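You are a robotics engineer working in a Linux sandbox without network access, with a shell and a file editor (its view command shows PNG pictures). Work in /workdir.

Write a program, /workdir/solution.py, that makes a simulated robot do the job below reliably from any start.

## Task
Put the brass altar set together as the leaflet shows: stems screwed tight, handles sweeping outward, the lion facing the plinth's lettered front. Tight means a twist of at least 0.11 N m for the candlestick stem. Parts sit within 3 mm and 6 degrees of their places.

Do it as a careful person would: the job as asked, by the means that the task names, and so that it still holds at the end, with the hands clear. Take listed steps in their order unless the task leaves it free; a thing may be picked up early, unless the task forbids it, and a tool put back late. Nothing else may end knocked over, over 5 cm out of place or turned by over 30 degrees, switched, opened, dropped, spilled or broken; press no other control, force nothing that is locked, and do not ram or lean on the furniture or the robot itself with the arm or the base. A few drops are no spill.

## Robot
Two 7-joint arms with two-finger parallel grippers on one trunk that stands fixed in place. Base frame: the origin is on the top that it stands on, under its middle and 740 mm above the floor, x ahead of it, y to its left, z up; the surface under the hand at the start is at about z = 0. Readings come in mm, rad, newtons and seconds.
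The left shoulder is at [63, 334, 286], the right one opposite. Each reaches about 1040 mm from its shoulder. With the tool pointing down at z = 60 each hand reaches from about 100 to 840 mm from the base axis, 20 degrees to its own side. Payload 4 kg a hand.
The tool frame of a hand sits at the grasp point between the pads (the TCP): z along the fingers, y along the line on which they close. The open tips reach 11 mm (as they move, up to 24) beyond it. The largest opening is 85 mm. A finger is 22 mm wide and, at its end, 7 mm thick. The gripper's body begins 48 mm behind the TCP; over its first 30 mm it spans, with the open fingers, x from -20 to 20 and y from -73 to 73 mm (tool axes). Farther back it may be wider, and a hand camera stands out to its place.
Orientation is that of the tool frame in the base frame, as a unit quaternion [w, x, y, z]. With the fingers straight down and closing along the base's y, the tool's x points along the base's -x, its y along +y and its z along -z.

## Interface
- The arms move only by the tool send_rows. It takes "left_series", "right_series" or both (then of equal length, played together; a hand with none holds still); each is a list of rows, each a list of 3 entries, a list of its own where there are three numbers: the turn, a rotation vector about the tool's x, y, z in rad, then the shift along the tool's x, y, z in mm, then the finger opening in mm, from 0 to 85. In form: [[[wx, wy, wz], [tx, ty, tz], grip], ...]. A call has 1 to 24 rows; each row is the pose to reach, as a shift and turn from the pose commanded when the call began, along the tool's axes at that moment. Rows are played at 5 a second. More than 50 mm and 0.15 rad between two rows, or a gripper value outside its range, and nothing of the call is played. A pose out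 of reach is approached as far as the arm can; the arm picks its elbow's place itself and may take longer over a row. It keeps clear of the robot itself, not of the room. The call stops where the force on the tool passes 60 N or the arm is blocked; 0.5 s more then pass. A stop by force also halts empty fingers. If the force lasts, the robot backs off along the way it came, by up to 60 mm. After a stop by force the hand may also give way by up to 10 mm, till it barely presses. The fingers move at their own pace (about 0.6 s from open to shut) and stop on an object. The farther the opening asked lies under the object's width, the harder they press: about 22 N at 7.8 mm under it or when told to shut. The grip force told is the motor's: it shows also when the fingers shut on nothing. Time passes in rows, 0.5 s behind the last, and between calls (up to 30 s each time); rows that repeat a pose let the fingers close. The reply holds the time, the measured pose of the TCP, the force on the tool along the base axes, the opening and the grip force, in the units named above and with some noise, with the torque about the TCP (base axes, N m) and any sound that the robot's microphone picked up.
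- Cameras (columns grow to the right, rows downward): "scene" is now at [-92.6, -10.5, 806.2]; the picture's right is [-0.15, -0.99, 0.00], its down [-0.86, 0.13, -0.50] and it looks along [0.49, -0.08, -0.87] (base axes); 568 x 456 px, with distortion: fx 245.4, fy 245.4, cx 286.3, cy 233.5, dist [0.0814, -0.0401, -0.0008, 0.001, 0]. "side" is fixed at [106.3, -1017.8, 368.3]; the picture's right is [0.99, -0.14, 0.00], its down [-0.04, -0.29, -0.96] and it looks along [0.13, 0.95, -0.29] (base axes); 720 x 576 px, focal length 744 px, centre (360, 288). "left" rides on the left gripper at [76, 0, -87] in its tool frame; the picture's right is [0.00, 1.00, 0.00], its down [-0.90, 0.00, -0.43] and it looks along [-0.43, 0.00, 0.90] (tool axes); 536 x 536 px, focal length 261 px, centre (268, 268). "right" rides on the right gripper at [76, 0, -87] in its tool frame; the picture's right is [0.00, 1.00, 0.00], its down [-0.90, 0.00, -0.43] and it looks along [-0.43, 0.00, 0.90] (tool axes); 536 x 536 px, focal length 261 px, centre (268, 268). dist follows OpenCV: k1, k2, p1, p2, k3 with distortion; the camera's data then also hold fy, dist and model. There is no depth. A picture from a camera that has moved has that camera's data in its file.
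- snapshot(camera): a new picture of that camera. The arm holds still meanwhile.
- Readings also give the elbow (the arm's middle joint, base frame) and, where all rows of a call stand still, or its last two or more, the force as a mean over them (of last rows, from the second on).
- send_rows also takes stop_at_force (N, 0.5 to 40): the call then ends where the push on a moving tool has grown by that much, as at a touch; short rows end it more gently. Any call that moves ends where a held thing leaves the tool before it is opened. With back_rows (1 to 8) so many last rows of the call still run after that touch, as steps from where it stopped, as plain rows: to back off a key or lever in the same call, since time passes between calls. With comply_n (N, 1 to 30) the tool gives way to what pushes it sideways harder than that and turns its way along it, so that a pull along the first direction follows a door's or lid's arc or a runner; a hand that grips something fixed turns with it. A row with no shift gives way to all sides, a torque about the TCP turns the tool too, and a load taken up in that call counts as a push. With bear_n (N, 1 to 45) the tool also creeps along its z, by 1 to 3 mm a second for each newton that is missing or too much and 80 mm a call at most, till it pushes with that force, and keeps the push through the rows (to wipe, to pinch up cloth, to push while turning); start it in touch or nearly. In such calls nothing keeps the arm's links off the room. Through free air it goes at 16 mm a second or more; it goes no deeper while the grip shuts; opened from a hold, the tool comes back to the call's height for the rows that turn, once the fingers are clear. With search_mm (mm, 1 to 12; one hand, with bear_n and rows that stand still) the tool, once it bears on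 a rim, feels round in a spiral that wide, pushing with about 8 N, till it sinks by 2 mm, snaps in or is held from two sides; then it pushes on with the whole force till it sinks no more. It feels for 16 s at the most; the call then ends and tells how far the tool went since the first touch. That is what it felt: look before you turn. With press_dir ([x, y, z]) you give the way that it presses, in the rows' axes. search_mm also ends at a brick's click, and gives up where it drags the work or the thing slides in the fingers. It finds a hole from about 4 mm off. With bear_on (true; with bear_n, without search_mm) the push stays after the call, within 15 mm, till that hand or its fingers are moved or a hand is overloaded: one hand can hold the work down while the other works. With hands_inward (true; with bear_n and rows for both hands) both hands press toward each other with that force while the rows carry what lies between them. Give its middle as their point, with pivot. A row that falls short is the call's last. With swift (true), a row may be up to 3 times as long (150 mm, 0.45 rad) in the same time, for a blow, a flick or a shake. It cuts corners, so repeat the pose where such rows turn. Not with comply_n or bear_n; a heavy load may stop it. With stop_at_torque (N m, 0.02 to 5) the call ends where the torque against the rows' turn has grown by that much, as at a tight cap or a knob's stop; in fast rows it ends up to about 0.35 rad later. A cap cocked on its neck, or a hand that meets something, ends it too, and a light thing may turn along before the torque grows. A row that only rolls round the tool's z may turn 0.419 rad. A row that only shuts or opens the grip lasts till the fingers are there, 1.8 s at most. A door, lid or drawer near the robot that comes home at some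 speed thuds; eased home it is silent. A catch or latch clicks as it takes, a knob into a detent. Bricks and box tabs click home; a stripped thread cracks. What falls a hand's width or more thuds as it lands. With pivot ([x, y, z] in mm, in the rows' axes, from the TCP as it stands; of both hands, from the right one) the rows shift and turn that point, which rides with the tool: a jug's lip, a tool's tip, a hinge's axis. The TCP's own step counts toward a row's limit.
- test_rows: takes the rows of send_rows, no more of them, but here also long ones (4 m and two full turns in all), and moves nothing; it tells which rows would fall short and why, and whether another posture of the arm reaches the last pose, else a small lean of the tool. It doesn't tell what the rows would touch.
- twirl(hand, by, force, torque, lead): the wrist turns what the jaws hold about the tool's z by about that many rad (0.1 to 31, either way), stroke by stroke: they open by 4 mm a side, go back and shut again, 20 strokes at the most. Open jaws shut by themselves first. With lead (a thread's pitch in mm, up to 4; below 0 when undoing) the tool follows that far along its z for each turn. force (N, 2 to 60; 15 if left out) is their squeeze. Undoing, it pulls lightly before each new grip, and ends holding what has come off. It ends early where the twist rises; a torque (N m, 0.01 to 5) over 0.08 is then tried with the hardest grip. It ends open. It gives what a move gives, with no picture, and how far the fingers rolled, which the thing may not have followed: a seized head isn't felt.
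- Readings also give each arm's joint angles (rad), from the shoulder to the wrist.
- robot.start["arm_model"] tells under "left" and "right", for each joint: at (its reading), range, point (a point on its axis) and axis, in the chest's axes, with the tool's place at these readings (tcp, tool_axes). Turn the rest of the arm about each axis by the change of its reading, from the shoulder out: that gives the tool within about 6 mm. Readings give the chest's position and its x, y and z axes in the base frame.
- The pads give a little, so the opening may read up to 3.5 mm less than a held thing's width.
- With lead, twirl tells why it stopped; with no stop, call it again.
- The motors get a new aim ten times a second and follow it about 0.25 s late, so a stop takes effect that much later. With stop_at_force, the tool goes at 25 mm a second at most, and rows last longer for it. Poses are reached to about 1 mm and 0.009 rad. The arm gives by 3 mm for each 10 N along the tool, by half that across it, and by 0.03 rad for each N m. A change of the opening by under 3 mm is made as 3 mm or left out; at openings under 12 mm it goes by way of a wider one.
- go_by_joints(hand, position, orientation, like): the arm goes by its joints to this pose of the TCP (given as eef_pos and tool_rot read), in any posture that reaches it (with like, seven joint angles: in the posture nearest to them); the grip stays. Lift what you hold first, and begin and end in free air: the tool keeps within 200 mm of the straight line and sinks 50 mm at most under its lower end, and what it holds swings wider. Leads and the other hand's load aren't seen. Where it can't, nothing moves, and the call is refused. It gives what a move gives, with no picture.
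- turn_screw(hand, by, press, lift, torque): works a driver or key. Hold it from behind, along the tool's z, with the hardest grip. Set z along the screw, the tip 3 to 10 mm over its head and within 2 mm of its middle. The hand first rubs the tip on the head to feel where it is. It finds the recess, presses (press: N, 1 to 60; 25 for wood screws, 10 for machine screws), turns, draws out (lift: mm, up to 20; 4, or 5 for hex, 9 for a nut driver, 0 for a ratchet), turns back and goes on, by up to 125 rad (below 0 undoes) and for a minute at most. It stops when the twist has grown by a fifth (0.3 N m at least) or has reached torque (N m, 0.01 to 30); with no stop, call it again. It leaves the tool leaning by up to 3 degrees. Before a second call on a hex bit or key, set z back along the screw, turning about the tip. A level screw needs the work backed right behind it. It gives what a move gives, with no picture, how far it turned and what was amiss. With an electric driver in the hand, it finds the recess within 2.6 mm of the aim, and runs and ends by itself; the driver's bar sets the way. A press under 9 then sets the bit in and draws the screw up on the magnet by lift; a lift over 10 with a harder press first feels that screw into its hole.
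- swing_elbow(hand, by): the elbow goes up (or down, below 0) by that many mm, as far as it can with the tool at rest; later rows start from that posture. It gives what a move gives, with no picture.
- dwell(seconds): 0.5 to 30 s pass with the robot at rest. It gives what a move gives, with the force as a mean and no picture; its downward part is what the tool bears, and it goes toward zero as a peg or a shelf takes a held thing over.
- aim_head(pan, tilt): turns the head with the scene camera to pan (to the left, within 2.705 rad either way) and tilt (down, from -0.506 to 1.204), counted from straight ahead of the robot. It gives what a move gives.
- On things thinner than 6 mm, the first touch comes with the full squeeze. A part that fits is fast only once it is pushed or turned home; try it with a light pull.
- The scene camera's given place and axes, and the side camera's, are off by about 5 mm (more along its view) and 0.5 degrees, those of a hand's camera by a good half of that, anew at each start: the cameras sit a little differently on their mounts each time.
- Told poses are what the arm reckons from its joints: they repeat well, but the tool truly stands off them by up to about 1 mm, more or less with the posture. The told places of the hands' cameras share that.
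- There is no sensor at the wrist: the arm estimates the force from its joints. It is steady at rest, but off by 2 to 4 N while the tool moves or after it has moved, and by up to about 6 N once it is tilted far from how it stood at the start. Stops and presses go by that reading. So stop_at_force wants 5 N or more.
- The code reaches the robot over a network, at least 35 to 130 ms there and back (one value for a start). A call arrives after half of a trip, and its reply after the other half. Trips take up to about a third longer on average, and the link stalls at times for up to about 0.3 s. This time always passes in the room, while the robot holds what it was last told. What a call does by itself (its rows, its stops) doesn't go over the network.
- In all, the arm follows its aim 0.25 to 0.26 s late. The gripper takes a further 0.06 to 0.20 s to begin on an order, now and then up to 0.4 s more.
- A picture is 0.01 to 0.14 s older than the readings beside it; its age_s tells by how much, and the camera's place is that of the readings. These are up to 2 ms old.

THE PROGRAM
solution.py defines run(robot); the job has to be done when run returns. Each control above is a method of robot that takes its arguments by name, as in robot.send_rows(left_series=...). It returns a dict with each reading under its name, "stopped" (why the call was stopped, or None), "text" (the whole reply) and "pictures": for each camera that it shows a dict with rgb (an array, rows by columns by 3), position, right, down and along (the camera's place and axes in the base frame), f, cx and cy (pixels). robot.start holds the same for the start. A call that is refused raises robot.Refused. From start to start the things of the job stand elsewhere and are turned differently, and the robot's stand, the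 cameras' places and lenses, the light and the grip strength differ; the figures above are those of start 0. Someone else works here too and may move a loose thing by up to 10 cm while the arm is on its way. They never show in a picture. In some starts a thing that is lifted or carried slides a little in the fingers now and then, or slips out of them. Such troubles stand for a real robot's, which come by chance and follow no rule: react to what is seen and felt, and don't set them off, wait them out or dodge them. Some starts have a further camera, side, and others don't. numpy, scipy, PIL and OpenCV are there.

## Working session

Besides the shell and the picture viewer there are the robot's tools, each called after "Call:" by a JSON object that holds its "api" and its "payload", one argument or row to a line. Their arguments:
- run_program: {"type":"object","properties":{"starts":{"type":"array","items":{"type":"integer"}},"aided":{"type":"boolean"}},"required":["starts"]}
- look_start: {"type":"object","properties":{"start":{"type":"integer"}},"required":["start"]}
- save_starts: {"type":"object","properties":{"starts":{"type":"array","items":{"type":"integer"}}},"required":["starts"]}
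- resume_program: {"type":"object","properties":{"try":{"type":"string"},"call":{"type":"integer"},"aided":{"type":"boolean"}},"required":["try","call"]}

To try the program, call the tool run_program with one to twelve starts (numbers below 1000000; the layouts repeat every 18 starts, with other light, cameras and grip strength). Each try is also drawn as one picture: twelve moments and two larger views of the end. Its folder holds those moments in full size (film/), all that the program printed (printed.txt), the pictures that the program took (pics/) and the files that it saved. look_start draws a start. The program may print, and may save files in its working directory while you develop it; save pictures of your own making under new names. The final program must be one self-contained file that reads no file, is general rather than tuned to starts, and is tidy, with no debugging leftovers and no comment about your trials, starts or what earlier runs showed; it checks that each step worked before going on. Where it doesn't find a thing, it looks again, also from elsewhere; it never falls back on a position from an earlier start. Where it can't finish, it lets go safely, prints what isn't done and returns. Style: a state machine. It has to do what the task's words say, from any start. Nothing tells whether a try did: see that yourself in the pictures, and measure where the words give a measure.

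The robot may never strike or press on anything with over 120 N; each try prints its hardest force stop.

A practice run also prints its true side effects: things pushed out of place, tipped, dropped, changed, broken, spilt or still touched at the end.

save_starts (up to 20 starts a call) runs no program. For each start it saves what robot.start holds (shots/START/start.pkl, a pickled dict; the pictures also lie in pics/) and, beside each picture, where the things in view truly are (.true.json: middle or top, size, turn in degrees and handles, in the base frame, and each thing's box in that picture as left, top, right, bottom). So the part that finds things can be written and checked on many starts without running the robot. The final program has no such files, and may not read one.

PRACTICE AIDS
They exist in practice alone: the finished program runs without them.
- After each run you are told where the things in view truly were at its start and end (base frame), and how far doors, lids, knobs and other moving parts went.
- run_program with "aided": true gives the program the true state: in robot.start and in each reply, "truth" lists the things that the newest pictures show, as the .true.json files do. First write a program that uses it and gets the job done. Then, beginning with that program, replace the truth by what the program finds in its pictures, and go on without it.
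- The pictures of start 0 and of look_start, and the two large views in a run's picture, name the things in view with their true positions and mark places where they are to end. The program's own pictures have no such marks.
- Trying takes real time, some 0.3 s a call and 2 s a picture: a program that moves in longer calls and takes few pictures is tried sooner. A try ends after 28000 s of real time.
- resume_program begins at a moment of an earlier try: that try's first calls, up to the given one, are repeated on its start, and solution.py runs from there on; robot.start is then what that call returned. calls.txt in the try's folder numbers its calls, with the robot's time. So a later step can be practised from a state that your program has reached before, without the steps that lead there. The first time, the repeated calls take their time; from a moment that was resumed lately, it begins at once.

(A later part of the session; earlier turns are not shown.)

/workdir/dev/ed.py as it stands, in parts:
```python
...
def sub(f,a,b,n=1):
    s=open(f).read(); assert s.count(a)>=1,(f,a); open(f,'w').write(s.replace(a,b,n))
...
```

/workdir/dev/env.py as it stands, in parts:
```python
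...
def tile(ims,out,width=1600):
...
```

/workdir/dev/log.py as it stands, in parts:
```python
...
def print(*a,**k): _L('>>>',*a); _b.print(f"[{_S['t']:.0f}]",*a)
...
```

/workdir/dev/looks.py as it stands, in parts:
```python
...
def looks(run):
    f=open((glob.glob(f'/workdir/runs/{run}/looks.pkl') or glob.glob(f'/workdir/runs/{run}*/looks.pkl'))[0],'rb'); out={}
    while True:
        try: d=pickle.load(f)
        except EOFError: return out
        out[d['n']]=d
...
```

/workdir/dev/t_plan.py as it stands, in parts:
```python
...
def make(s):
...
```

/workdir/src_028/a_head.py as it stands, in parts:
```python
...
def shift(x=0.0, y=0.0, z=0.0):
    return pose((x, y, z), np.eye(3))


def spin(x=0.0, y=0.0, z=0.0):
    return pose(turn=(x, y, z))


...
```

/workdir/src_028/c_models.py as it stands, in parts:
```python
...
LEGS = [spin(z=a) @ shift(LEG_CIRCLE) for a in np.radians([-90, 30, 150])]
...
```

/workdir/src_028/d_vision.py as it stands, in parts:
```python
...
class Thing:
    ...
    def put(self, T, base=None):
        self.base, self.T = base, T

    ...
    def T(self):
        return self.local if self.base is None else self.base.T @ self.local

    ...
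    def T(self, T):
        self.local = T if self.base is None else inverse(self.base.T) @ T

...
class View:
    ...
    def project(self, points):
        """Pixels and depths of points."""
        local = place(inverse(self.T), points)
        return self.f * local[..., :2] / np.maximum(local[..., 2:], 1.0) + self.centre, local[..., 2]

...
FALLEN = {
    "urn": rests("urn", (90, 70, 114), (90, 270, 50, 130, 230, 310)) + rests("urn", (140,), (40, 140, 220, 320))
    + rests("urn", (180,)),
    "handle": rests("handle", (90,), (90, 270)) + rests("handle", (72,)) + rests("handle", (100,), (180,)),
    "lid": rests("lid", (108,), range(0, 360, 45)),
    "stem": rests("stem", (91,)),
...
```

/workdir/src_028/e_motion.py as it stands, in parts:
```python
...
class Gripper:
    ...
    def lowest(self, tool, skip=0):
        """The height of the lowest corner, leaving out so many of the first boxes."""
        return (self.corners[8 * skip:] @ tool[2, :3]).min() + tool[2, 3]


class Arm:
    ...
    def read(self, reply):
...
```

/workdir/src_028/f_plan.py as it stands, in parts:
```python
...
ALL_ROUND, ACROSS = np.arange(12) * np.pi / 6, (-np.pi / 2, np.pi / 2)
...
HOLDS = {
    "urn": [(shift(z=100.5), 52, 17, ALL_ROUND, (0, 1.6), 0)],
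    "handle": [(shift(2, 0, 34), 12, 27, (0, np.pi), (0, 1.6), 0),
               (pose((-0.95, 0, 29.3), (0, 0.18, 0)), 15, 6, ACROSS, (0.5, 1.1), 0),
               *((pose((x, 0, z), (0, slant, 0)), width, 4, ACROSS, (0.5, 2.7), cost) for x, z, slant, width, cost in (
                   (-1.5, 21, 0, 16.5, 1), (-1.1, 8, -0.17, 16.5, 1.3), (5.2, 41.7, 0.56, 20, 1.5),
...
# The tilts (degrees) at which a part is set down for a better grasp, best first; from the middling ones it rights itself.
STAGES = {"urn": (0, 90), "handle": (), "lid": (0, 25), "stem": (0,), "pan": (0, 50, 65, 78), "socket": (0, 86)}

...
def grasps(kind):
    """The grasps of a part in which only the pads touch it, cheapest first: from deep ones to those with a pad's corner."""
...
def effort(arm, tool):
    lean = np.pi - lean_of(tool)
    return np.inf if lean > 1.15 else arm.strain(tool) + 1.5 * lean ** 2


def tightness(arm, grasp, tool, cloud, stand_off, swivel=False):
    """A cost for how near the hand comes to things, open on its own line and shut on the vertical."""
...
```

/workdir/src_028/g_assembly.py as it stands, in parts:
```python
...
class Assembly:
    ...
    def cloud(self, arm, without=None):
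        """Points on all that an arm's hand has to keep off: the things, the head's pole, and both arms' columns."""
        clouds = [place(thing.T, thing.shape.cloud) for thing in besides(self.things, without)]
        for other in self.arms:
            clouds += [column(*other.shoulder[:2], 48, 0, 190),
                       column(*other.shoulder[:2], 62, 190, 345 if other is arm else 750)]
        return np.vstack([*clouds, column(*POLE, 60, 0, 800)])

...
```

```bash
cd /workdir; for r in 028_start49 028_start50 025_start37 018_start26; do echo "#### $r"; awk '/== approach.* (handle|lid) /{exit} {print}' runs/$r/log.txt | grep -vE "^== (survey|calibrate|identify|choose)|mounts|views" | sed -n 7,70p | cut -c1-190; done
```

```text
#### 028_start49
>>> carry: FORCED DROP urn hover
== recover t=171 call=68 cpu=24
== examine t=177 call=71 cpu=24
   #21 locate plinth 0.85 moved [-0.08 -0.4  -0.77] [-0. -0.  0.] | true[-0.9  0.5 -0.1] yaw -94.0 (-94) tilt 0 (0)
   #21 seated urn False home share 0.23 contrast 0.02
   #24 locate plinth 0.91 moved [-0.   -0.09 -0.01] [-0.  0. -0.] | true[-0.9  0.6 -0. ] yaw -94.0 (-94) tilt 0 (0)
== approach t=211 call=91 cpu=33 urn left lean 1.11 cost 0.3 pt 100 at [248. 247.  40.] tilt 78 -> table
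   #25 locate urn 0.82 moved [-0.01  0.01 -0.01] [ 0. -0. -0.] | true[ 0.  -2.4 -0.7] yaw -174.0 (-174) tilt 78 (78)
   #26 locate urn 0.80 moved [ 0.06  0.14 -0.46] [0.4 0.1 0.1] | true[-0.  -2.4 -0.6] yaw -174.0 (-174) tilt 78 (78)
   #27 locate urn 0.79 moved [ 0.07 -0.06  0.17] [-0.1  0.   0. ] | true[-0.1 -2.4 -0.6] yaw -174.0 (-174) tilt 78 (78)
== grasp t=240 call=104 cpu=33
   #28 load 0.80 w 50.0 moved [  0.19  13.49 -31.08] [19.8  4.8  2.5] | true[ 0.7 -1.4 -1.2] yaw 175.0 (175) tilt 57 (57)
== carry t=243 call=107 cpu=35
== set_down t=257 call=111 cpu=36
   #29 load 0.41 w 48.4 moved [  9.74 -66.11  23.43] [-42.4  -6.1   0.3] | true[-1.4  2.7 -6.5] yaw -30.0 (-14) tilt 37 (43)
   stop: None True F [ 3.  -1.3 -4.3] z 119.7
   stop: None True F [ 2.7 -0.4 -3.8] z 117.3
   #30 load 0.38 w 48.4 moved [0.12 0.17 0.1 ] [ 0.2 -0.2 -0. ] | true[-1.   4.9 -3.7] yaw -36.0 (-21) tilt 7 (13)
   stop: None True F [ 2.3 -1.3 -2.6] z 116.3
   stop: None True F [ 3.3 -2.3  0.3] z 116.0
   #31 load 0.38 w 48.4 moved [ 0.12 -0.19  0.08] [-0.2 -0.1 -0. ] | true[-1.3  4.8 -4.5] yaw -36.0 (-21) tilt 7 (13)
   stop: stopped in row 4 (left hand): the force on the tool changed by as much as was asked; the commanded pose now lies on the row's line, as far along as the tool got False F [ 2.2 -1.  -
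== release t=268 call=119 cpu=40
   stop: None True F [1.2 0.  0.1] z 117.8
>>> release: the left hand was stopped: out of reach
== recover t=271 call=121 cpu=40
   stop: None True F [ 2.5 -0.5  0. ] z 124.7
== examine t=274 call=123 cpu=40
== approach t=291 call=133 cpu=43 urn left lean 0.00 cost 0.0 pt 100 at [ 183. -185.   52.] tilt 0 -> plinth
   #35 locate urn 0.87 moved [-0.28  0.04 -0.76] [ 0. -0. -0.] | true[ 0.2  0.2 -0.4] yaw -38.0 (-38) tilt 0 (0)
   #36 locate urn 0.85 moved [-0.15  0.28  0.62] [ 0. -0. -0.] | true[ 0.3 -0.1 -1. ] yaw -38.0 (-38) tilt 0 (0)
   #37 locate urn 0.83 moved [ 0.34 -0.09  0.93] [-0. -0.  0.] | true[-0.  -0.  -1.9] yaw -38.0 (-38) tilt 0 (0)
== grasp t=316 call=145 cpu=43
   #38 load 0.80 w 50.0 moved [ 0.42 -0.01  0.04] [-0.2 -0.  -0.1] | true[-0.6  0.3 -1.7] yaw -38.0 (-38) tilt 0 (0)
== carry t=320 call=148 cpu=44
== align t=332 call=152 cpu=45
   #39 load 0.82 w 50.0 moved [ 0.29 -0.24  0.16] [-0.1 -0.1  0. ] | true[-0.6 -0.3 -2.1] yaw -94.0 (-94) tilt 0 (0)
   #39 locate plinth 0.96 moved [-0.    0.33 -0.04] [-0.  0. -0.] | true[-0.9  0.3 -0. ] yaw -94.0 (-94) tilt 0 (0)
   #40 load 0.84 w 50.0 moved [ 0.17 -0.15  0.09] [-0.1 -0.1 -0. ] | true[-1.2  0.4 -2.4] yaw -94.0 (-94) tilt 0 (0)
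   #40 locate plinth 0.95 moved [-0.07  0.07  0.14] [ 0.  0. -0.] | true[-0.8  0.2 -0.2] yaw -94.0 (-94) tilt 0 (0)
== insert t=334 call=156 cpu=45
   off home [-0.08 -0.01  1.58] [-0.3 -0.2 -0.1] F [ 1.4 -1.3 -0.7] -> release
== release t=338 call=158 cpu=45
== check t=341 call=160 cpu=45
   #42 locate plinth 0.81 moved [-0.07  0.03  0.3 ] [ 0.  -0.  -0.1] | true[-0.8  0.2 -0.5] yaw -94.0 (-94) tilt 0 (0)
   #42 seated urn True home share 0.80 contrast 0.97
   holds urn True [ 0.28 -0.11  0.38] [-0.1 -0.2 -0. ]  | true[-0.8  0.2 -1.3] yaw -94.0 (-94) tilt 0 (0)
#### 028_start50
>>> carry: FORCED DROP urn way
== recover t=161 call=67 cpu=26
== examine t=168 call=70 cpu=26
   #21 locate plinth 0.81 moved [0.15 0.26 0.1 ] [-0.  -0.  -0.1] | true[-0.7 -0.8  0.6] yaw -90.0 (-90) tilt 0 (0)
== approach t=183 call=79 cpu=51 urn right lean 0.41 cost 0.3 pt 100 at [ 262. -429.   42.] tilt 108 -> table
   #22 locate urn 0.86 moved [-0.   -0.01  0.02] [ 0. -0. -0.] | true[-0.7  0.1 -0.4] yaw -25.0 (-25) tilt 108 (108)
   #23 locate urn 0.83 moved [ 0.09 -0.31  0.29] [ 0.  -0.1 -0.2] | true[-0.7  0.3 -0.6] yaw -25.0 (-25) tilt 108 (108)
   #24 locate urn 0.83 moved [-0.06 -0.09 -0.05] [-0.   0.1  0.1] | true[-0.6  0.4 -0.6] yaw -25.0 (-25) tilt 108 (108)
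== grasp t=226 call=91 cpu=52
   #25 load 0.22 w 49.5 moved [ 0.25  0.04 -2.4 ] [-0.6  0.4 -0.3] | true[ -5.9   3.8 -21.9] yaw -25.0 (-25) tilt 77 (107)
>>> grasp: the urn has slipped
== recover t=230 call=94 cpu=53
== put_back t=232 call=95 cpu=53
   #26 load 0.10 w 49.5 moved [ 0.03  0.09 -0.05] [-0.2  0.1  0. ] | true[ -5.6   4.1 -23.3] yaw -25.0 (-25) tilt 76 (107)
== carry t=234 call=97 cpu=55
== set_down t=238 call=99 cpu=55
   #27 load 0.10 w 49.5 moved [0.15 0.07 0.21] [ 0.2 -0.  -0.2] | true[ -6.7  -6.  -22. ] yaw -1.0 (-0) tilt 58 (90)
   stop: stopped in row 3 (right hand): the force on the tool changed by as much as was asked; the commanded pose now lies on the row's line, as far along as the tool got False F [ 0.6  1.2 
   #28 load 0.63 w 49.5 moved [-1.68 -0.58 -6.31] [-4.5 -0.1  1.2] | true[-1.9  0.9 -2.5] yaw -1.0 (0) tilt 83 (86)
== release t=244 call=103 cpu=57
== examine t=249 call=105 cpu=57
== approach t=266 call=116 cpu=65 urn right lean 0.74 cost 0.0 pt 100 at [ 295. -421.   40.] tilt 85 -> table
   #32 locate urn 0.88 moved [ 0.01 -0.    0.01] [ 0. -0. -0.] | true[-1.  -0.2  0.1] yaw 0.0 (-0) tilt 85 (85)
   #33 locate urn 0.87 moved [-0.18 -0.32  0.07] [-0.1  0.1  0. ] | true[-0.9  0.1 -0. ] yaw 0.0 (-0) tilt 85 (85)
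   #34 locate urn 0.84 moved [-0.16  0.05 -0.03] [ 0.1  0.  -0. ] | true[-0.7  0.   0.1] yaw 0.0 (-0) tilt 85 (85)
== grasp t=301 call=128 cpu=65
   #35 load 0.82 w 50.2 moved [-0.75  1.73  0.31] [0.2 0.1 0.4] | true[-0.2  0.3 -0.4] yaw 0.0 (0) tilt 85 (85)
== carry t=304 call=131 cpu=66
== set_down t=311 call=134 cpu=66
   #36 load 0.83 w 50.2 moved [ 0.08  0.04 -0.  ] [ 0.  -0.1  0.1] | true[-0.3 -0.1  0.1] yaw 15.0 (15) tilt 0 (0)
   stop: stopped in row 5 (right hand): the force on the tool changed by as much as was asked; the commanded pose now lies on the row's line, as far along as the tool got False F [-0.3  0.3 
== release t=316 call=137 cpu=66
== examine t=319 call=139 cpu=66
== approach t=332 call=149 cpu=69 urn right lean 0.00 cost 0.0 pt 100 at [ 362. -389.   51.] tilt 0 -> plinth
   #40 locate urn 0.88 moved [ 0.   -0.03 -0.08] [ 0. -0. -0.] | true[-0.2 -0.5  0. ] yaw 15.0 (15) tilt 0 (0)
   #41 locate urn 0.88 moved [-0.22  0.01  0.11] [ 0. -0. -0.] | true[-0.  -0.5 -0.1] yaw 15.0 (15) tilt 0 (0)
   #42 locate urn 0.88 moved [-0.1  -0.05 -0.03] [ 0. -0. -0.] | true[ 0.1 -0.5 -0. ] yaw 15.0 (15) tilt 0 (0)
== grasp t=356 call=161 cpu=69
   #43 load 0.79 w 50.2 moved [-0.02  0.37  0.17] [ 0.4 -0.1  0.2] | true[-0.6 -0.5 -0.8] yaw 15.0 (15) tilt 0 (0)
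== carry t=360 call=164 cpu=69
== align t=367 call=167 cpu=70
   #44 load 0.86 w 50.2 moved [-0.17 -0.02  0.03] [0.  0.1 0.2] | true[-1.1 -0.1  0.1] yaw -90.0 (-90) tilt 0 (0)
   #44 locate plinth 0.82 moved [ 0.08 -0.53 -0.16] [ 0. -0.  0.] | true[-0.8 -0.3  0.8] yaw -90.0 (-90) tilt 0 (0)
   #45 load 0.85 w 50.2 moved [-0.07 -0.11  0.  ] [-0.1  0.   0.1] | true[-0.5 -0.5 -0.4] yaw -90.0 (-90) tilt 0 (0)
   #45 locate plinth 0.85 moved [-0.01 -0.05 -0.03] [ 0. -0. -0.] | true[-0.8 -0.2  0.8] yaw -90.0 (-90) tilt 0 (0)
== insert t=370 call=171 cpu=70
   off home [-0.53 -0.3   0.85] [-0.3  0.1 -0. ] F [ 0.  -0.5 -4.2] -> release
== release t=374 call=173 cpu=70
== check t=378 call=175 cpu=70
   #47 locate plinth 0.87 moved [-0.04  0.06 -0.29] [ 0. -0.  0.] | true[-0.7 -0.3  1.1] yaw -90.0 (-90) tilt 0 (0)
   #47 seated urn True home share 0.80 contrast 0.98
   holds urn True [-0.08  0.23  0.33] [-0.1 -0.2 -0.3]  | true[-0.5 -0.6  0.3] yaw -90.0 (-90) tilt 0 (0)
#### 025_start37
== approach t=165 call=70 cpu=32 urn right lean 0.41 cost 0.0 pt 100 at [ 315. -165.   37.] tilt 77 -> table
   #20 locate urn 0.80 moved [ 0.   -0.01 -0.02] [-0.  0. -0.] | true[0.5 0.1 1.3] yaw -75.0 (-75) tilt 77 (77)
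   #21 locate urn 0.83 moved [0.11 0.38 0.58] [ 0.1  0.2 -0.2] | true[ 0.3 -0.1  0.9] yaw -75.0 (-75) tilt 77 (77)
   #22 locate urn 0.84 moved [-0.04  0.12  0.25] [ 0.  -0.1  0. ] | true[ 0.4 -0.2  0.5] yaw -75.0 (-75) tilt 77 (77)
== grasp t=200 call=82 cpu=33
   #23 load 0.81 w 49.6 moved [  6.43  -3.15 -16.22] [  2.7 -10.2   3. ] | true[-0.3 -0.2  0.1] yaw -75.0 (-75) tilt 66 (66)
== carry t=203 call=85 cpu=34
== set_down t=210 call=87 cpu=34
   #24 load 0.80 w 49.6 moved [0.02 0.06 0.08] [-0.  -0.2  0.1] | true[ 0.6 -0.3  0.5] yaw -122.0 (-122) tilt 0 (0)
   stop: stopped in row 5 (right hand): the force on the tool changed by as much as was asked; the commanded pose now lies on the row's line, as far along as the tool got False F [ 1.   1.7 
== release t=214 call=90 cpu=34
== examine t=218 call=92 cpu=34
== approach t=232 call=102 cpu=37 urn right lean 0.00 cost 0.0 pt 100 at [ 390. -148.   50.] tilt 0 -> plinth
   #28 locate urn 0.85 moved [0.2  0.1  0.49] [ 0. -0.  0.] | true[-0.  -0.7  0.3] yaw -122.0 (-122) tilt 0 (0)
   #29 locate urn 0.84 moved [-0.01 -0.38 -0.22] [ 0. -0.  0.] | true[-0.  -0.3  0.5] yaw -122.0 (-122) tilt 0 (0)
   #30 locate urn 0.85 moved [-0.02  0.07  0.08] [ 0. -0. -0.] | true[-0.  -0.3  0.5] yaw -122.0 (-122) tilt 0 (0)
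== grasp t=252 call=114 cpu=37
   #31 load 0.81 w 50.0 moved [0.36 0.14 0.1 ] [ 0.1 -0.5 -0. ] | true[-0.7 -0.5  0.4] yaw -122.0 (-122) tilt 0 (0)
== carry t=255 call=117 cpu=37
== align t=263 call=120 cpu=38
   #32 load 0.77 w 50.0 moved [0.03 0.06 0.04] [ 0. -0.  0.] | true[ 0.2 -1.   1. ] yaw -90.0 (-90) tilt 0 (0)
   #32 locate plinth 0.91 moved [-0.18 -0.18  0.33] [-0.  -0.  -0.1] | true[-0.1 -1.   1.6] yaw -90.0 (-90) tilt 0 (0)
   #33 load 0.75 w 50.0 moved [ 0.13 -0.06 -0.02] [-0.  -0.1 -0.1] | true[-0.4 -0.3  0.6] yaw -90.0 (-90) tilt 0 (0)
   #33 locate plinth 0.90 moved [-0.03  0.04 -0.34] [-0. -0.  0.] | true[-0.1 -1.   1.9] yaw -90.0 (-90) tilt 0 (0)
== insert t=266 call=124 cpu=38
   off home [-0.05 -0.03  1.36] [ 0.1 -0.2  0. ] F [ 1.5 -1.8 -1.6] -> release
== release t=269 call=126 cpu=38
== check t=273 call=128 cpu=38
   #35 locate plinth 0.79 moved [-0.04  0.19 -0.06] [ 0.  -0.   0.1] | true[-0.  -1.2  2. ] yaw -90.0 (-90) tilt 0 (0)
   #35 seated urn True home share 0.74 contrast 0.97
   holds urn True [-0.19  0.12  0.29] [ 0.  -0.2  0. ]  | true[ 0.3 -0.3  1.2] yaw -90.0 (-90) tilt 0 (0)
#### 018_start26
>>> grasp: the left hand was stopped: stopped in row 6 (left hand): the held thing left the tool; the commanded pose is now the measured one
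== recover t=166 call=63 cpu=22
== examine t=172 call=66 cpu=22
== approach t=193 call=78 cpu=25 urn right lean 0.97 cost 2.0 at [ 211. -224.   43.] tilt 113 -> table
   #21 locate urn 0.84 moved [ 0.   -0.02  0.03] [0. 0. 0.] | true[-0.2  2.  -2. ] yaw 50.0 (51) tilt 113 (114)
   #22 locate urn 0.84 moved [-0.08  0.14 -0.23] [-0.1 -0.2  0. ] | true[-0.2  1.9 -1.9] yaw 50.0 (51) tilt 113 (114)
   #23 locate urn 0.83 moved [ 0.08 -0.13  0.16] [ 0.  0. -0.] | true[-0.3  2.  -2. ] yaw 50.0 (51) tilt 113 (114)
== grasp t=226 call=91 cpu=26
   stop: stopped in row 5 (right hand): the held thing left the tool; the commanded pose is now the measured one False F [-1.3 -3.   2.1] z 59.7
>>> grasp: the right hand was stopped: stopped in row 5 (right hand): the held thing left the tool; the commanded pose is now the measured one
== recover t=229 call=93 cpu=26
== examine t=235 call=96 cpu=26
== approach t=257 call=107 cpu=28 urn right lean 0.88 cost 0.3 at [ 196. -209.   43.] tilt 108 -> table
   #27 locate urn 0.86 moved [ 0.07 -0.07  0.1 ] [0. 0. 0.] | true[-0.9  1.9 -1.4] yaw 56.0 (56) tilt 108 (108)
   #28 locate urn 0.84 moved [-0.09  0.16 -0.23] [-0.1 -0.2 -0.1] | true[-0.8  1.8 -1.3] yaw 56.0 (56) tilt 108 (108)
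   #29 locate urn 0.85 moved [-0.   -0.02 -0.1 ] [-0.  -0.2 -0. ] | true[-0.9  1.8 -1.3] yaw 56.0 (56) tilt 108 (108)
== grasp t=279 call=119 cpu=29
   #30 load 0.57 w 50.0 moved [  3.42  11.52 -41.61] [-15.4 -18.   -6.2] | true[ 0.8 -0.6 -2.6] yaw 39.0 (43) tilt 76 (84)
== carry t=283 call=122 cpu=30
== set_down t=296 call=126 cpu=30
   #31 load 0.45 w 50.0 moved [-3.84 12.93  1.09] [7.5 2.8 0.2] | true[-0.9  3.9  0.5] yaw 166.0 (166) tilt 19 (8)
   stop: stopped in row 4 (right hand): the force on the tool changed by as much as was asked; the commanded pose now lies on the row's line, as far along as the tool got False F [ 0.  -2.2 
   #32 load 0.46 w 50.0 moved [0.13 0.06 0.  ] [0.1 0.  0.2] | true[-0.2  3.2  0.4] yaw 165.0 (165) tilt 10 (0)
   stop: stopped in row 4 (right hand): the force on the tool changed by as much as was asked; the commanded pose now lies on the row's line, as far along as the tool got False F [-1.5 -2.1 
   #33 load 0.43 w 50.0 moved [ 0.3 -0.3 -0. ] [-0.1 -0.1  0.3] | true[-1.1  2.3 -0.6] yaw 165.0 (165) tilt 9 (0)
== release t=305 call=133 cpu=32
== examine t=309 call=135 cpu=32
== approach t=327 call=146 cpu=37 urn right lean 0.00 cost 0.0 at [206. 280.  52.] tilt 0 -> seat
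   #37 locate urn 0.86 moved [ 0.13 -0.34 -0.79] [ 0. -0.  0.] | true[-0.7  1.3 -0.4] yaw 168.0 (168) tilt 0 (0)
   #38 locate urn 0.87 moved [-0.25  0.25  0.86] [0. 0. 0.] | true[-0.5  1.1 -1.3] yaw 168.0 (168) tilt 0 (0)
   #39 locate urn 0.87 moved [-0.02  0.16  0.37] [ 0.   0.  -0.1] | true[-0.5  0.9 -1.6] yaw 168.0 (168) tilt 0 (0)
== grasp t=353 call=158 cpu=37
   #40 load 0.79 w 50.0 moved [-0.03  0.38 -0.1 ] [ 0.2  0.1 -0.1] | true[-0.4  0.8 -1.9] yaw 168.0 (168) tilt 0 (0)
== carry t=357 call=161 cpu=37
== align t=370 call=165 cpu=38
   #41 load 0.87 w 50.0 moved [ 0.24 -0.08 -0.01] [-0.  -0.2 -0.1] | true[ 0.2  0.6 -2.1] yaw 90.0 (90) tilt 0 (0)
   #41 locate plinth 0.74 moved [-0.06 -0.5  -0.31] [-0.  -0.  -0.2] | true[ 0.   0.9 -0.3] yaw 90.0 (90) tilt 0 (0)
   #42 load 0.86 w 50.0 moved [-0.06 -0.02  0.01] [-0.  0.  0.] | true[-0.2  0.5 -1.9] yaw 90.0 (90) tilt 0 (0)
   #42 locate plinth 0.80 moved [ 0.2  -0.07  0.16] [-0.  -0.   0.1] | true[-0.2  0.9 -0.5] yaw 90.0 (90) tilt 0 (0)
== insert t=372 call=169 cpu=38
   stop: stopped in row 10 (right hand): the force on the tool changed by as much as was asked; the commanded pose now lies on the row's line, as far along as the tool got False F [ 0.3 -1.2
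   off home [-0.1  -0.58  1.08] [ 0.  -0.2  0.1] F [ 0.3 -1.2 -0.2] -> release
== release t=377 call=171 cpu=38
== check t=380 call=173 cpu=38
   #44 locate plinth 0.86 moved [-0.07  0.05  0.02] [-0. -0.  0.] | true[-0.1  0.9 -0.5] yaw 90.0 (90) tilt 0 (0)
   #44 seated urn True home share 0.77 contrast 0.95
   holds urn True [-0.06 -0.26  0.36] [ 0.2 -0.1  0.1]  | true[ 0.   1.3 -1.3] yaw 91.0 (90) tilt 0 (0)
```

```bash
cd /workdir; python3 - <<'EOF'
exec(open('dev/ed.py').read())
sub('src/f_plan.py','''    "urn": [(shift(z=100.5), 52, 17, ALL_ROUND, (0, 1.6), 0)],
''','''    "urn": [(shift(z=100.5), 52, 17, ALL_ROUND, (0, 2.4), 0),
            *((leg @ shift(z=10.4), 14, 8, ALL_ROUND[::2], (1.2, 3.2), 3) for leg in LEGS)],
''')
sub('src/f_plan.py','"urn": (0, 90)','"urn": (0, 70, 90, 114)')
EOF
bash dev/build.sh; python3 - <<'EOF'
from dev.t_plan import *
for k in HOLDS:
    t0=time.time(); print(k,len(grasps(k)),'%.1f'%(time.time()-t0))
EOF
(timeout 500 python3 -m dev.t_fall urn 30 1 > /tmp/u1.txt 2>&1 &); timeout 500 python3 -m dev.t_fall urn 30 2 -v | cut -c1-200; cat /tmp/u1.txt
```

```text
1944 solution.py
urn 6496 7.0
handle 2128 1.4
lid 3276 2.0
stem 396 0.3
pan 648 0.2
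socket 450 0.2
0 s15 [125. -21.  56.] pl [ 221. -235.   56.] rest 18 17s urn>T70 l l0.4 c0.4/1.4 d3.0 12s; urn>T0 r l0.5 c0.6/1.0; urn r l0.0 c0.1/0.3
1 s13 [360. -22.  38.] pl [236.  -5.  38.] rest 6 10s urn>T0 r l0.2 c0.7/1.7 d1.2 9s; urn l l0.0 c0.2/0.1
2 s12 [ 380. -452.   51.] pl [254.  26.  51.] rest 22 12s urn>T70 l l1.1 c2.3/1.7 d3.0 8s; urn>T0 r l0.4 c0.6/1.0; urn r l0.0 c0.1/0.1
3 s5 [ 377. -301.   56.] pl [241.   9.  56.] rest 19 9s urn>T70 r l0.4 c1.6/1.3 d3.0 5s; urn>T0 r l0.7 c0.8/0.7; urn r l0.0 c0.1/0.1
4 s8 [145. -79.  43.] pl [ 26. 234.  43.] rest 11 4s urn>T0 r l1.0 c1.6/0.5; urn r l0.3 c0.2/0.2
5 s0 [ 427. -320.   56.] pl [234. 106.  56.] rest 20 9s urn>T70 r l0.2 c1.2/2.2 d3.0; urn>T0 r l0.7 c0.8/0.7; urn r l0.0 c0.1/0.1
6 s1 [341. 132.  78.] pl [-23. -27.  78.] rest 18 10s urn>T70 l l0.9 c2.7/0.5 d0.8 5s; urn>T0 r l0.5 c0.7/1.0 4s; urn l l0.0 c0.2/0.1
7 s10 [ 375. -589.   56.] pl [489.  15.  56.] rest 21 11s urn>T70 r l0.2 c0.2/2.9 d3.0 5s; urn>T0 r l1.0 c1.5/0.2 4s; urn r l0.0 c0.1/0.1
8 s9 [ 356. -289.   51.] pl [277.  10.  51.] rest 14 5s urn>T70 l l0.2 c0.4/0.8 d3.5; urn>T0 r l0.7 c0.9/0.7; urn r l0.0 c0.1/0.1
9 s14 [ 362. -165.   68.] pl [15.  2. 68.] rest 12 6s urn>T0 r l0.9 c1.8/2.0 d0.3 5s; urn l l0.0 c0.1/0.2
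10 s13 [370. -58.  38.] pl [271.   8.  38.] rest 6 8s urn>T0 r l0.2 c0.2/1.7 d0.8 7s; urn l l0.0 c0.2/0.1
11 s1 [ 343. -138.   44.] pl [247. -25.  44.] rest 5 5s urn>T0 r l0.6 c0.8/2.8; urn r l0.0 c0.1/0.2
12 s15 [341. 181.  70.] pl [ 19. -19.  70.] rest 8 5s urn>T0 r l0.2 c0.4/1.8 4s; urn l l0.0 c0.1/0.1
13 s10 [ 399. -517.   56.] pl [417.  39.  56.] rest 20 10s urn>T70 r l0.2 c0.5/2.2 d3.0 4s; urn>T0 r l0.7 c0.8/0.7 4s; urn r l0.0 c0.1/0.1
14 s10 [ 373. -545.   43.] pl [445.  13.  43.] rest 10 4s urn>T0 r l0.7 c0.9/0.7; urn r l0.0 c0.1/0.1
15 s3 [ 334. -274.   51.] pl [224.  24.  51.] rest 15 3s !!no way to take the urn
16 s6 [ 343. -192.   42.] pl [   5. -184.   42.] rest 0 8s urn>T70 l l0.0 c0.3/0.4 4s; urn>T0 r l0.7 c0.8/0.7; urn r l0.0 c0.1/0.1
17 s2 [365.  62.  78.] pl [-48.  13.  78.] rest 20 10s urn>T70 l l0.6 c0.8/0.8 d3.0 5s; urn>T0 r l0.5 c0.6/1.0; urn r l0.0 c0.1/0.2
18 s2 [ 354. -114.   44.] pl [-222.   43.   44.] rest 4 10s urn>T70 l l0.2 c2.1/0.6 d1.2 5s; urn>T0 r l0.7 c0.8/0.8; urn r l0.0 c0.1/0.2
19 s16 [ 100. -114.   42.] pl [ 170. -195.   42.] rest 0 9s urn>T70 l l0.2 c0.7/1.0 5s; urn>T0 l l0.2 c0.2/1.7; urn l l0.0 c0.2/0.1
20 s9 [ 408. -308.   49.] pl [296.  62.  49.] rest 7 10s urn>T70 r l0.3 c0.6/0.3 6s; urn>T0 r l0.7 c0.8/0.7; urn r l0.0 c0.1/0.1
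21 s4 [ 205. -161.   44.] pl [ 117. -133.   44.] rest 5 9s urn>T70 l l0.2 c0.3/1.0; urn>T0 r l0.5 c0.6/1.0 4s; urn r l0.0 c0.1/0.1
22 s2 [335. -80.  51.] pl [-186.   57.   51.] rest 14 2s !!no way to take the urn
23 s5 [ 315. -345.   56.] pl [285. -53.  56.] rest 19 9s urn>T70 r l0.4 c0.3/2.7 d3.0 4s; urn>T0 r l0.5 c0.7/1.0; urn l l0.0 c0.2/0.2
24 s7 [ 384. -313.   56.] pl [263.  24.  56.] rest 18 10s urn>T70 r l0.4 c0.3/1.2 d3.0 5s; urn>T0 l l0.7 c1.0/0.6 4s; urn r l0.0 c0.1/0.1
25 s17 [399.  -6.  43.] pl [206.  39.  43.] rest 10 6s urn>T0 r l0.5 c0.5/1.0 5s; urn l l0.0 c0.2/0.1
26 s17 [336. -68.  42.] pl [268. -24.  42.] rest 1 6s urn>T0 l l0.5 c2.0/1.7 5s; urn l l0.0 c0.2/0.1
27 s2 [ 382. -136.   51.] pl [-246.   17.   51.] rest 15 6s urn>T0 l l1.0 c3.3/1.7 HIGH247/301 d0.3 5s; urn r l0.0 c0.1/0.2
28 s10 [ 356. -565.   38.] pl [465.  -4.  38.] rest 6 6s urn>T0 r l0.2 c0.3/1.7 5s; urn r l0.0 c0.1/0.1
29 s17 [388. -49.  56.] pl [249.  28.  56.] rest 18 12s urn>T70 r l0.4 c1.0/1.2 d3.0 7s; urn>T0 r l0.7 c0.8/0.9; urn r l0.0 c0.1/0.2
urn bad 2 of 30
3 s2 [ 402. -122.   51.] pl [-235.   -4.   51.] rest 14 2s !!no way to take the urn
6 s15 [121.  95.  51.] pl [ 105. -239.   51.] rest 15 2s !!no way to take the urn
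```

```bash
cd /workdir; cat /tmp/u1.txt; cat > /tmp/t.py <<'EOF'
from dev.t_plan import *
def why(A,part):
    c=collections.Counter()
    for arm in A.arms:
        cl=A.cloud(arm,part)
        for g in grasps(part.kind):
            P=part.T@g.T
            if abs(P[2,1])>=0.3: continue
            k=(arm.name,round(g.point[2]))
            if not np.isfinite(effort(arm,P)): c[k+('effort',)]+=1
            elif min(g.shut.lowest(P),g.open.lowest(P))<1.2: c[k+('low',)]+=1
            elif not np.isfinite(tightness(arm,g,P,cl,90)): c[k+('tight',)]+=1
            else: c[k+('ok',)]+=1
    return c
A=make(2); part=[p for p in A.loose if p.kind=='urn'][0]
for j in (14,15,16,17,12,13):
  part.put(shift(380,-136)@spin(z=1)@FALLEN['urn'][j]); print(j,sorted(why(A,part).items()))
EOF
python3 - <<EOF
exec(open('/tmp/t.py').read())
EOF
```

```text
3 s2 [ 402. -122.   51.] pl [-235.   -4.   51.] rest 14 2s !!no way to take the urn
6 s15 [121.  95.  51.] pl [ 105. -239.   51.] rest 15 2s !!no way to take the urn
urn bad 2 of 30
14 [(('left', 100, 'effort'), 346), (('left', 100, 'low'), 8), (('left', 100, 'ok'), 28), (('left', 100, 'tight'), 62), (('right', 100, 'effort'), 362), (('right', 100, 'low'), 2), (('right', 100, 'ok'), 12), (('right', 100, 'tight'), 68)]
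15 [(('left', 100, 'effort'), 346), (('left', 100, 'low'), 8), (('left', 100, 'ok'), 74), (('left', 100, 'tight'), 16), (('right', 100, 'effort'), 395), (('right', 100, 'low'), 8), (('right', 100, 'ok'), 31), (('right', 100, 'tight'), 10)]
16 [(('left', 100, 'effort'), 346), (('left', 100, 'low'), 8), (('left', 100, 'ok'), 28), (('left', 100, 'tight'), 62), (('right', 100, 'effort'), 362), (('right', 100, 'low'), 2), (('right', 100, 'ok'), 12), (('right', 100, 'tight'), 68)]
17 [(('left', 100, 'effort'), 346), (('left', 100, 'low'), 8), (('left', 100, 'ok'), 74), (('left', 100, 'tight'), 16), (('right', 100, 'effort'), 395), (('right', 100, 'low'), 8), (('right', 100, 'ok'), 31), (('right', 100, 'tight'), 10)]
12 [(('left', 10, 'effort'), 842), (('left', 10, 'ok'), 252), (('left', 10, 'tight'), 152), (('left', 100, 'effort'), 386), (('left', 100, 'low'), 10), (('left', 100, 'ok'), 110), (('left', 100, 'tight'), 14), (('right', 10, 'effort'), 1060), (('right', 10, 'ok'), 186), (('right', 100, 'effort'), 439), (('right', 100, 'low'), 10), (('right', 100, 'ok'), 63), (('right', 100, 'tight'), 8)]
13 [(('left', 10, 'effort'), 732), (('left', 10, 'ok'), 352), (('left', 10, 'tight'), 162), (('left', 100, 'effort'), 386), (('left', 100, 'low'), 10), (('left', 100, 'ok'), 110), (('left', 100, 'tight'), 14), (('right', 10, 'effort'), 936), (('right', 10, 'ok'), 256), (('right', 10, 'tight'), 54), (('right', 100, 'effort'), 439), (('right', 100, 'low'), 10), (('right', 100, 'ok'), 63), (('right', 100, 'tight'), 8)]
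```

```bash
cd /workdir; cat dev/looks.py; grep -n "FORCED DROP socket" -A14 runs/028_start49/log.txt runs/028_start51/log.txt | cut -c1-250
```

```text
from dev.world import *
def looks(run):
    f=open((glob.glob(f'/workdir/runs/{run}/looks.pkl') or glob.glob(f'/workdir/runs/{run}*/looks.pkl'))[0],'rb'); out={}
    while True:
        try: d=pickle.load(f)
        except EOFError: return out
        out[d['n']]=d
def mk(d,mount=None):
    pic=dict(d['pic'],rgb=cv2.imdecode(d['png'],1))
    v=View(pic,d['mount'].copy() if mount is None else mount,hand_screens(d['tool'],d['width']))
    th=[Thing(k,T) for k,T,b in d['things']]
    for t,(k,T,b) in zip(th,d['things']): t.put(T,None if b is None else th[b])
    part=None
    if d['part']:
        k,T,i=d['part']; part=th[i] if i is not None else Thing(k,T if d['load'] is None else d['tool']@d['load'])
    return v,th,part
if __name__=='__main__':
    # usage: run n1 n2 ... [-p pad] ; shows the part of the job with neighbours, as predicted before the fit
    a=sys.argv[1:]; pad=40; box=400; raw='-r' in a
    if raw: a.remove('-r')
    if '-p' in a: i=a.index('-p'); pad=int(a[i+1]); del a[i:i+2]
    if '-b' in a: i=a.index('-b'); box=int(a[i+1]); del a[i:i+2]
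    L=looks(a[0]); ims=[]
    for n in map(int,a[1:]):
        v,th,part=mk(L[n])
        if part is None: lo,hi=np.array([0,0]),v.size
        else:
            pts=v.project(place(part.T,part.shape.points))[0]; lo=np.clip(pts.min(0)-pad,0,v.size-8).astype(int); hi=np.clip(pts.max(0)+pad,lo+8,v.size).astype(int)
        s=box/max(hi-lo); im=cv2.resize(np.clip(v.colour[lo[1]:hi[1],lo[0]:hi[0],::-1]*215,0,255).astype('u1'),None,fx=s,fy=s,interpolation=cv2.INTER_CUBIC)
        al=[t for t in th if t.kind!='leaflet']+([part] if part and part not in th else [])
        for t in ([] if raw else al):
            idx=v.edges(t,[o for o in al if o is not t],gap=3)
            if len(idx)==0: continue
            P,m,_,w,_=v.match(t,idx,1.5)
            for u,mm,ww in zip(v.project(P)[0],m,w): cv2.circle(im,tuple(((u-lo+0.5)*s-0.5).round().astype(int)),1,(0,255,0) if abs(mm)<0.8 and ww>0.3 else (255,0,255),-1)
        cv2.putText(im,f"{n} {L[n]['state']}",(3,14),0,0.5,(255,0,0),1); ims.append(im)
    tile(ims,'v/a.png',1640)
runs/028_start49/log.txt:338:>>> carry: FORCED DROP socket hover
runs/028_start49/log.txt-339-== recover t=1451 call=644 cpu=198
runs/028_start49/log.txt-340-== examine t=1457 call=647 cpu=198
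runs/028_start49/log.txt-341-   #164 locate pan 0.80 moved [-0.62  0.26 -0.75] [ 0.  -0.1  0.2] | true[-0.   0.2 -0.8] yaw -19.0 (-94) tilt 0 (0)
runs/028_start49/log.txt-342-   #164 seated socket False home share 0.34 contrast 0.33
runs/028_start49/log.txt-343-   #167 locate plinth 0.73 moved [-0.17 -0.02  0.34] [-0. -0.  0.] | true[-0.2 -0.2 -0.3] yaw -94.0 (-94) tilt 0 (0)
runs/028_start49/log.txt-344-== identify t=1492 call=668 cpu=201
runs/028_start49/log.txt-345-   views [165, 166, 167] found [('socket', [206.0, 128.0, 16.0], 0)]
runs/028_start49/log.txt-346-== choose t=1492 call=668 cpu=201
runs/028_start49/log.txt-347-== approach t=1492 call=668 cpu=204 socket right lean 0.00 cost 0.3 pt 25 at [206. 128.  16.] tilt 0 -> pan
runs/028_start49/log.txt-348-   #168 locate socket 0.82 moved [-0.07 -0.28 -0.73] [ 0. -0.  0.] | true[0.  0.1 0.4] yaw 81.0 (-0) tilt 0 (0)
runs/028_start49/log.txt-349-   #169 locate socket 0.77 moved [-0.58 -0.39  0.1 ] [ 0. -0. -0.] | true[0.6 0.5 0.3] yaw 81.0 (-0) tilt 0 (0)
runs/028_start49/log.txt-350-   #170 locate socket 0.84 moved [-0.02  0.4   0.67] [ 0. -0. -0.] | true[ 0.6  0.1 -0.3] yaw 81.0 (-0) tilt 0 (0)
runs/028_start49/log.txt-351-== grasp t=1521 call=681 cpu=204
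runs/028_start49/log.txt-352-   #171 load 0.78 w 23.9 moved [-0.31  0.09  0.24] [ 0.2 -0.2 -0. ] | true[ 0.3  0.6 -1.2] yaw 81.0 (0) tilt 0 (0)
--
runs/028_start51/log.txt:240:>>> carry: FORCED DROP socket hover
runs/028_start51/log.txt-241-== recover t=1108 call=456 cpu=143
runs/028_start51/log.txt-242-== examine t=1114 call=459 cpu=143
runs/028_start51/log.txt-243-   #118 locate pan 0.38 moved [-0.45 -0.33 -0.3 ] [-0.  -0.   0.1] | true[-1.5  0.4  1.8] yaw 63.0 (-90) tilt 13 (0)
runs/028_start51/log.txt-244-   #118 seated socket False home share 0.23 contrast 0.49
runs/028_start51/log.txt-245-   #121 locate plinth 0.68 moved [ 0.17 -0.03  0.38] [0. 0. 0.] | true[0.  0.4 0.3] yaw -90.0 (-90) tilt 0 (0)
runs/028_start51/log.txt-246-== identify t=1154 call=482 cpu=145
runs/028_start51/log.txt-247-   views [119, 120, 121] found [('socket', [217.0, 263.0, 16.0], 0), ('socket', [311.0, 5.0, 13.0], 86)]
runs/028_start51/log.txt-248-== choose t=1154 call=482 cpu=146
runs/028_start51/log.txt-249-== approach t=1154 call=482 cpu=149 socket right lean 0.00 cost 0.3 pt 25 at [217. 263.  16.] tilt 0 -> pan
runs/028_start51/log.txt-250-   #122 locate socket 0.76 moved [-0.05 -0.15 -0.39] [ 0. -0.  0.] | true[-1.3 -0.4  0.5] yaw -13.0 (-0) tilt 0 (0)
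runs/028_start51/log.txt-251-   #123 locate socket 0.81 moved [-0.23 -0.25  0.23] [ 0. -0.  0.] | true[-1.1 -0.1  0.3] yaw -13.0 (-0) tilt 0 (0)
runs/028_start51/log.txt-252-   #124 locate socket 0.85 moved [-0.17  0.17  0.04] [ 0. -0.  0.] | true[-0.9 -0.3  0.2] yaw -13.0 (-0) tilt 0 (0)
runs/028_start51/log.txt-253-== grasp t=1187 call=495 cpu=149
runs/028_start51/log.txt-254-   #125 load 0.83 w 24.4 moved [-0.28  0.02  0.22] [ 0.2 -0.2 -0. ] | true[-1.   0.  -0.8] yaw -13.0 (0) tilt 0 (0)
```

```bash
cd /workdir; cat > /tmp/t.py <<'EOF'
from dev.looks import *
ims=[]
for run,ns in (('028_start49',(162,163,164)),('028_start51',(116,117,118))):
    L=looks(run)
    for n in ns:
        v,th,part=mk(L[n]); tr=[t for t in L[n]['truth'] if t['name']=='candle socket' and t['centre'][2]>100]
        c=np.array(tr[0]['centre']); print(n,[ (t['centre'],t['tilt']) for t in tr], v.T[:3,3].round())
        p=v.project(c)[0].astype(int); lo=np.clip(p-70,0,None); im=v.colour[lo[1]:lo[1]+140,lo[0]:lo[0]+140,::-1]
        ims.append(cv2.resize(np.clip(im*215,0,255).astype('u1'),None,fx=3,fy=3,interpolation=cv2.INTER_CUBIC))
tile(ims,'v/a.png',1280)
EOF
python3 - <<EOF
exec(open('/tmp/t.py').read())
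EOF
```

```text
162 [([382.0, 334.0, 147.0], 0)] [392. 476. 293.]
163 [([382.0, 334.0, 147.0], 0)] [522. 244. 293.]
164 [([382.0, 334.0, 147.0], 0)] [257. 248. 293.]
116 [([347.0, 310.0, 149.0], 44)] [287. 441. 291.]
117 [([347.0, 310.0, 149.0], 44)] [510. 308. 291.]
118 [([347.0, 310.0, 149.0], 44)] [283. 181. 291.]
```

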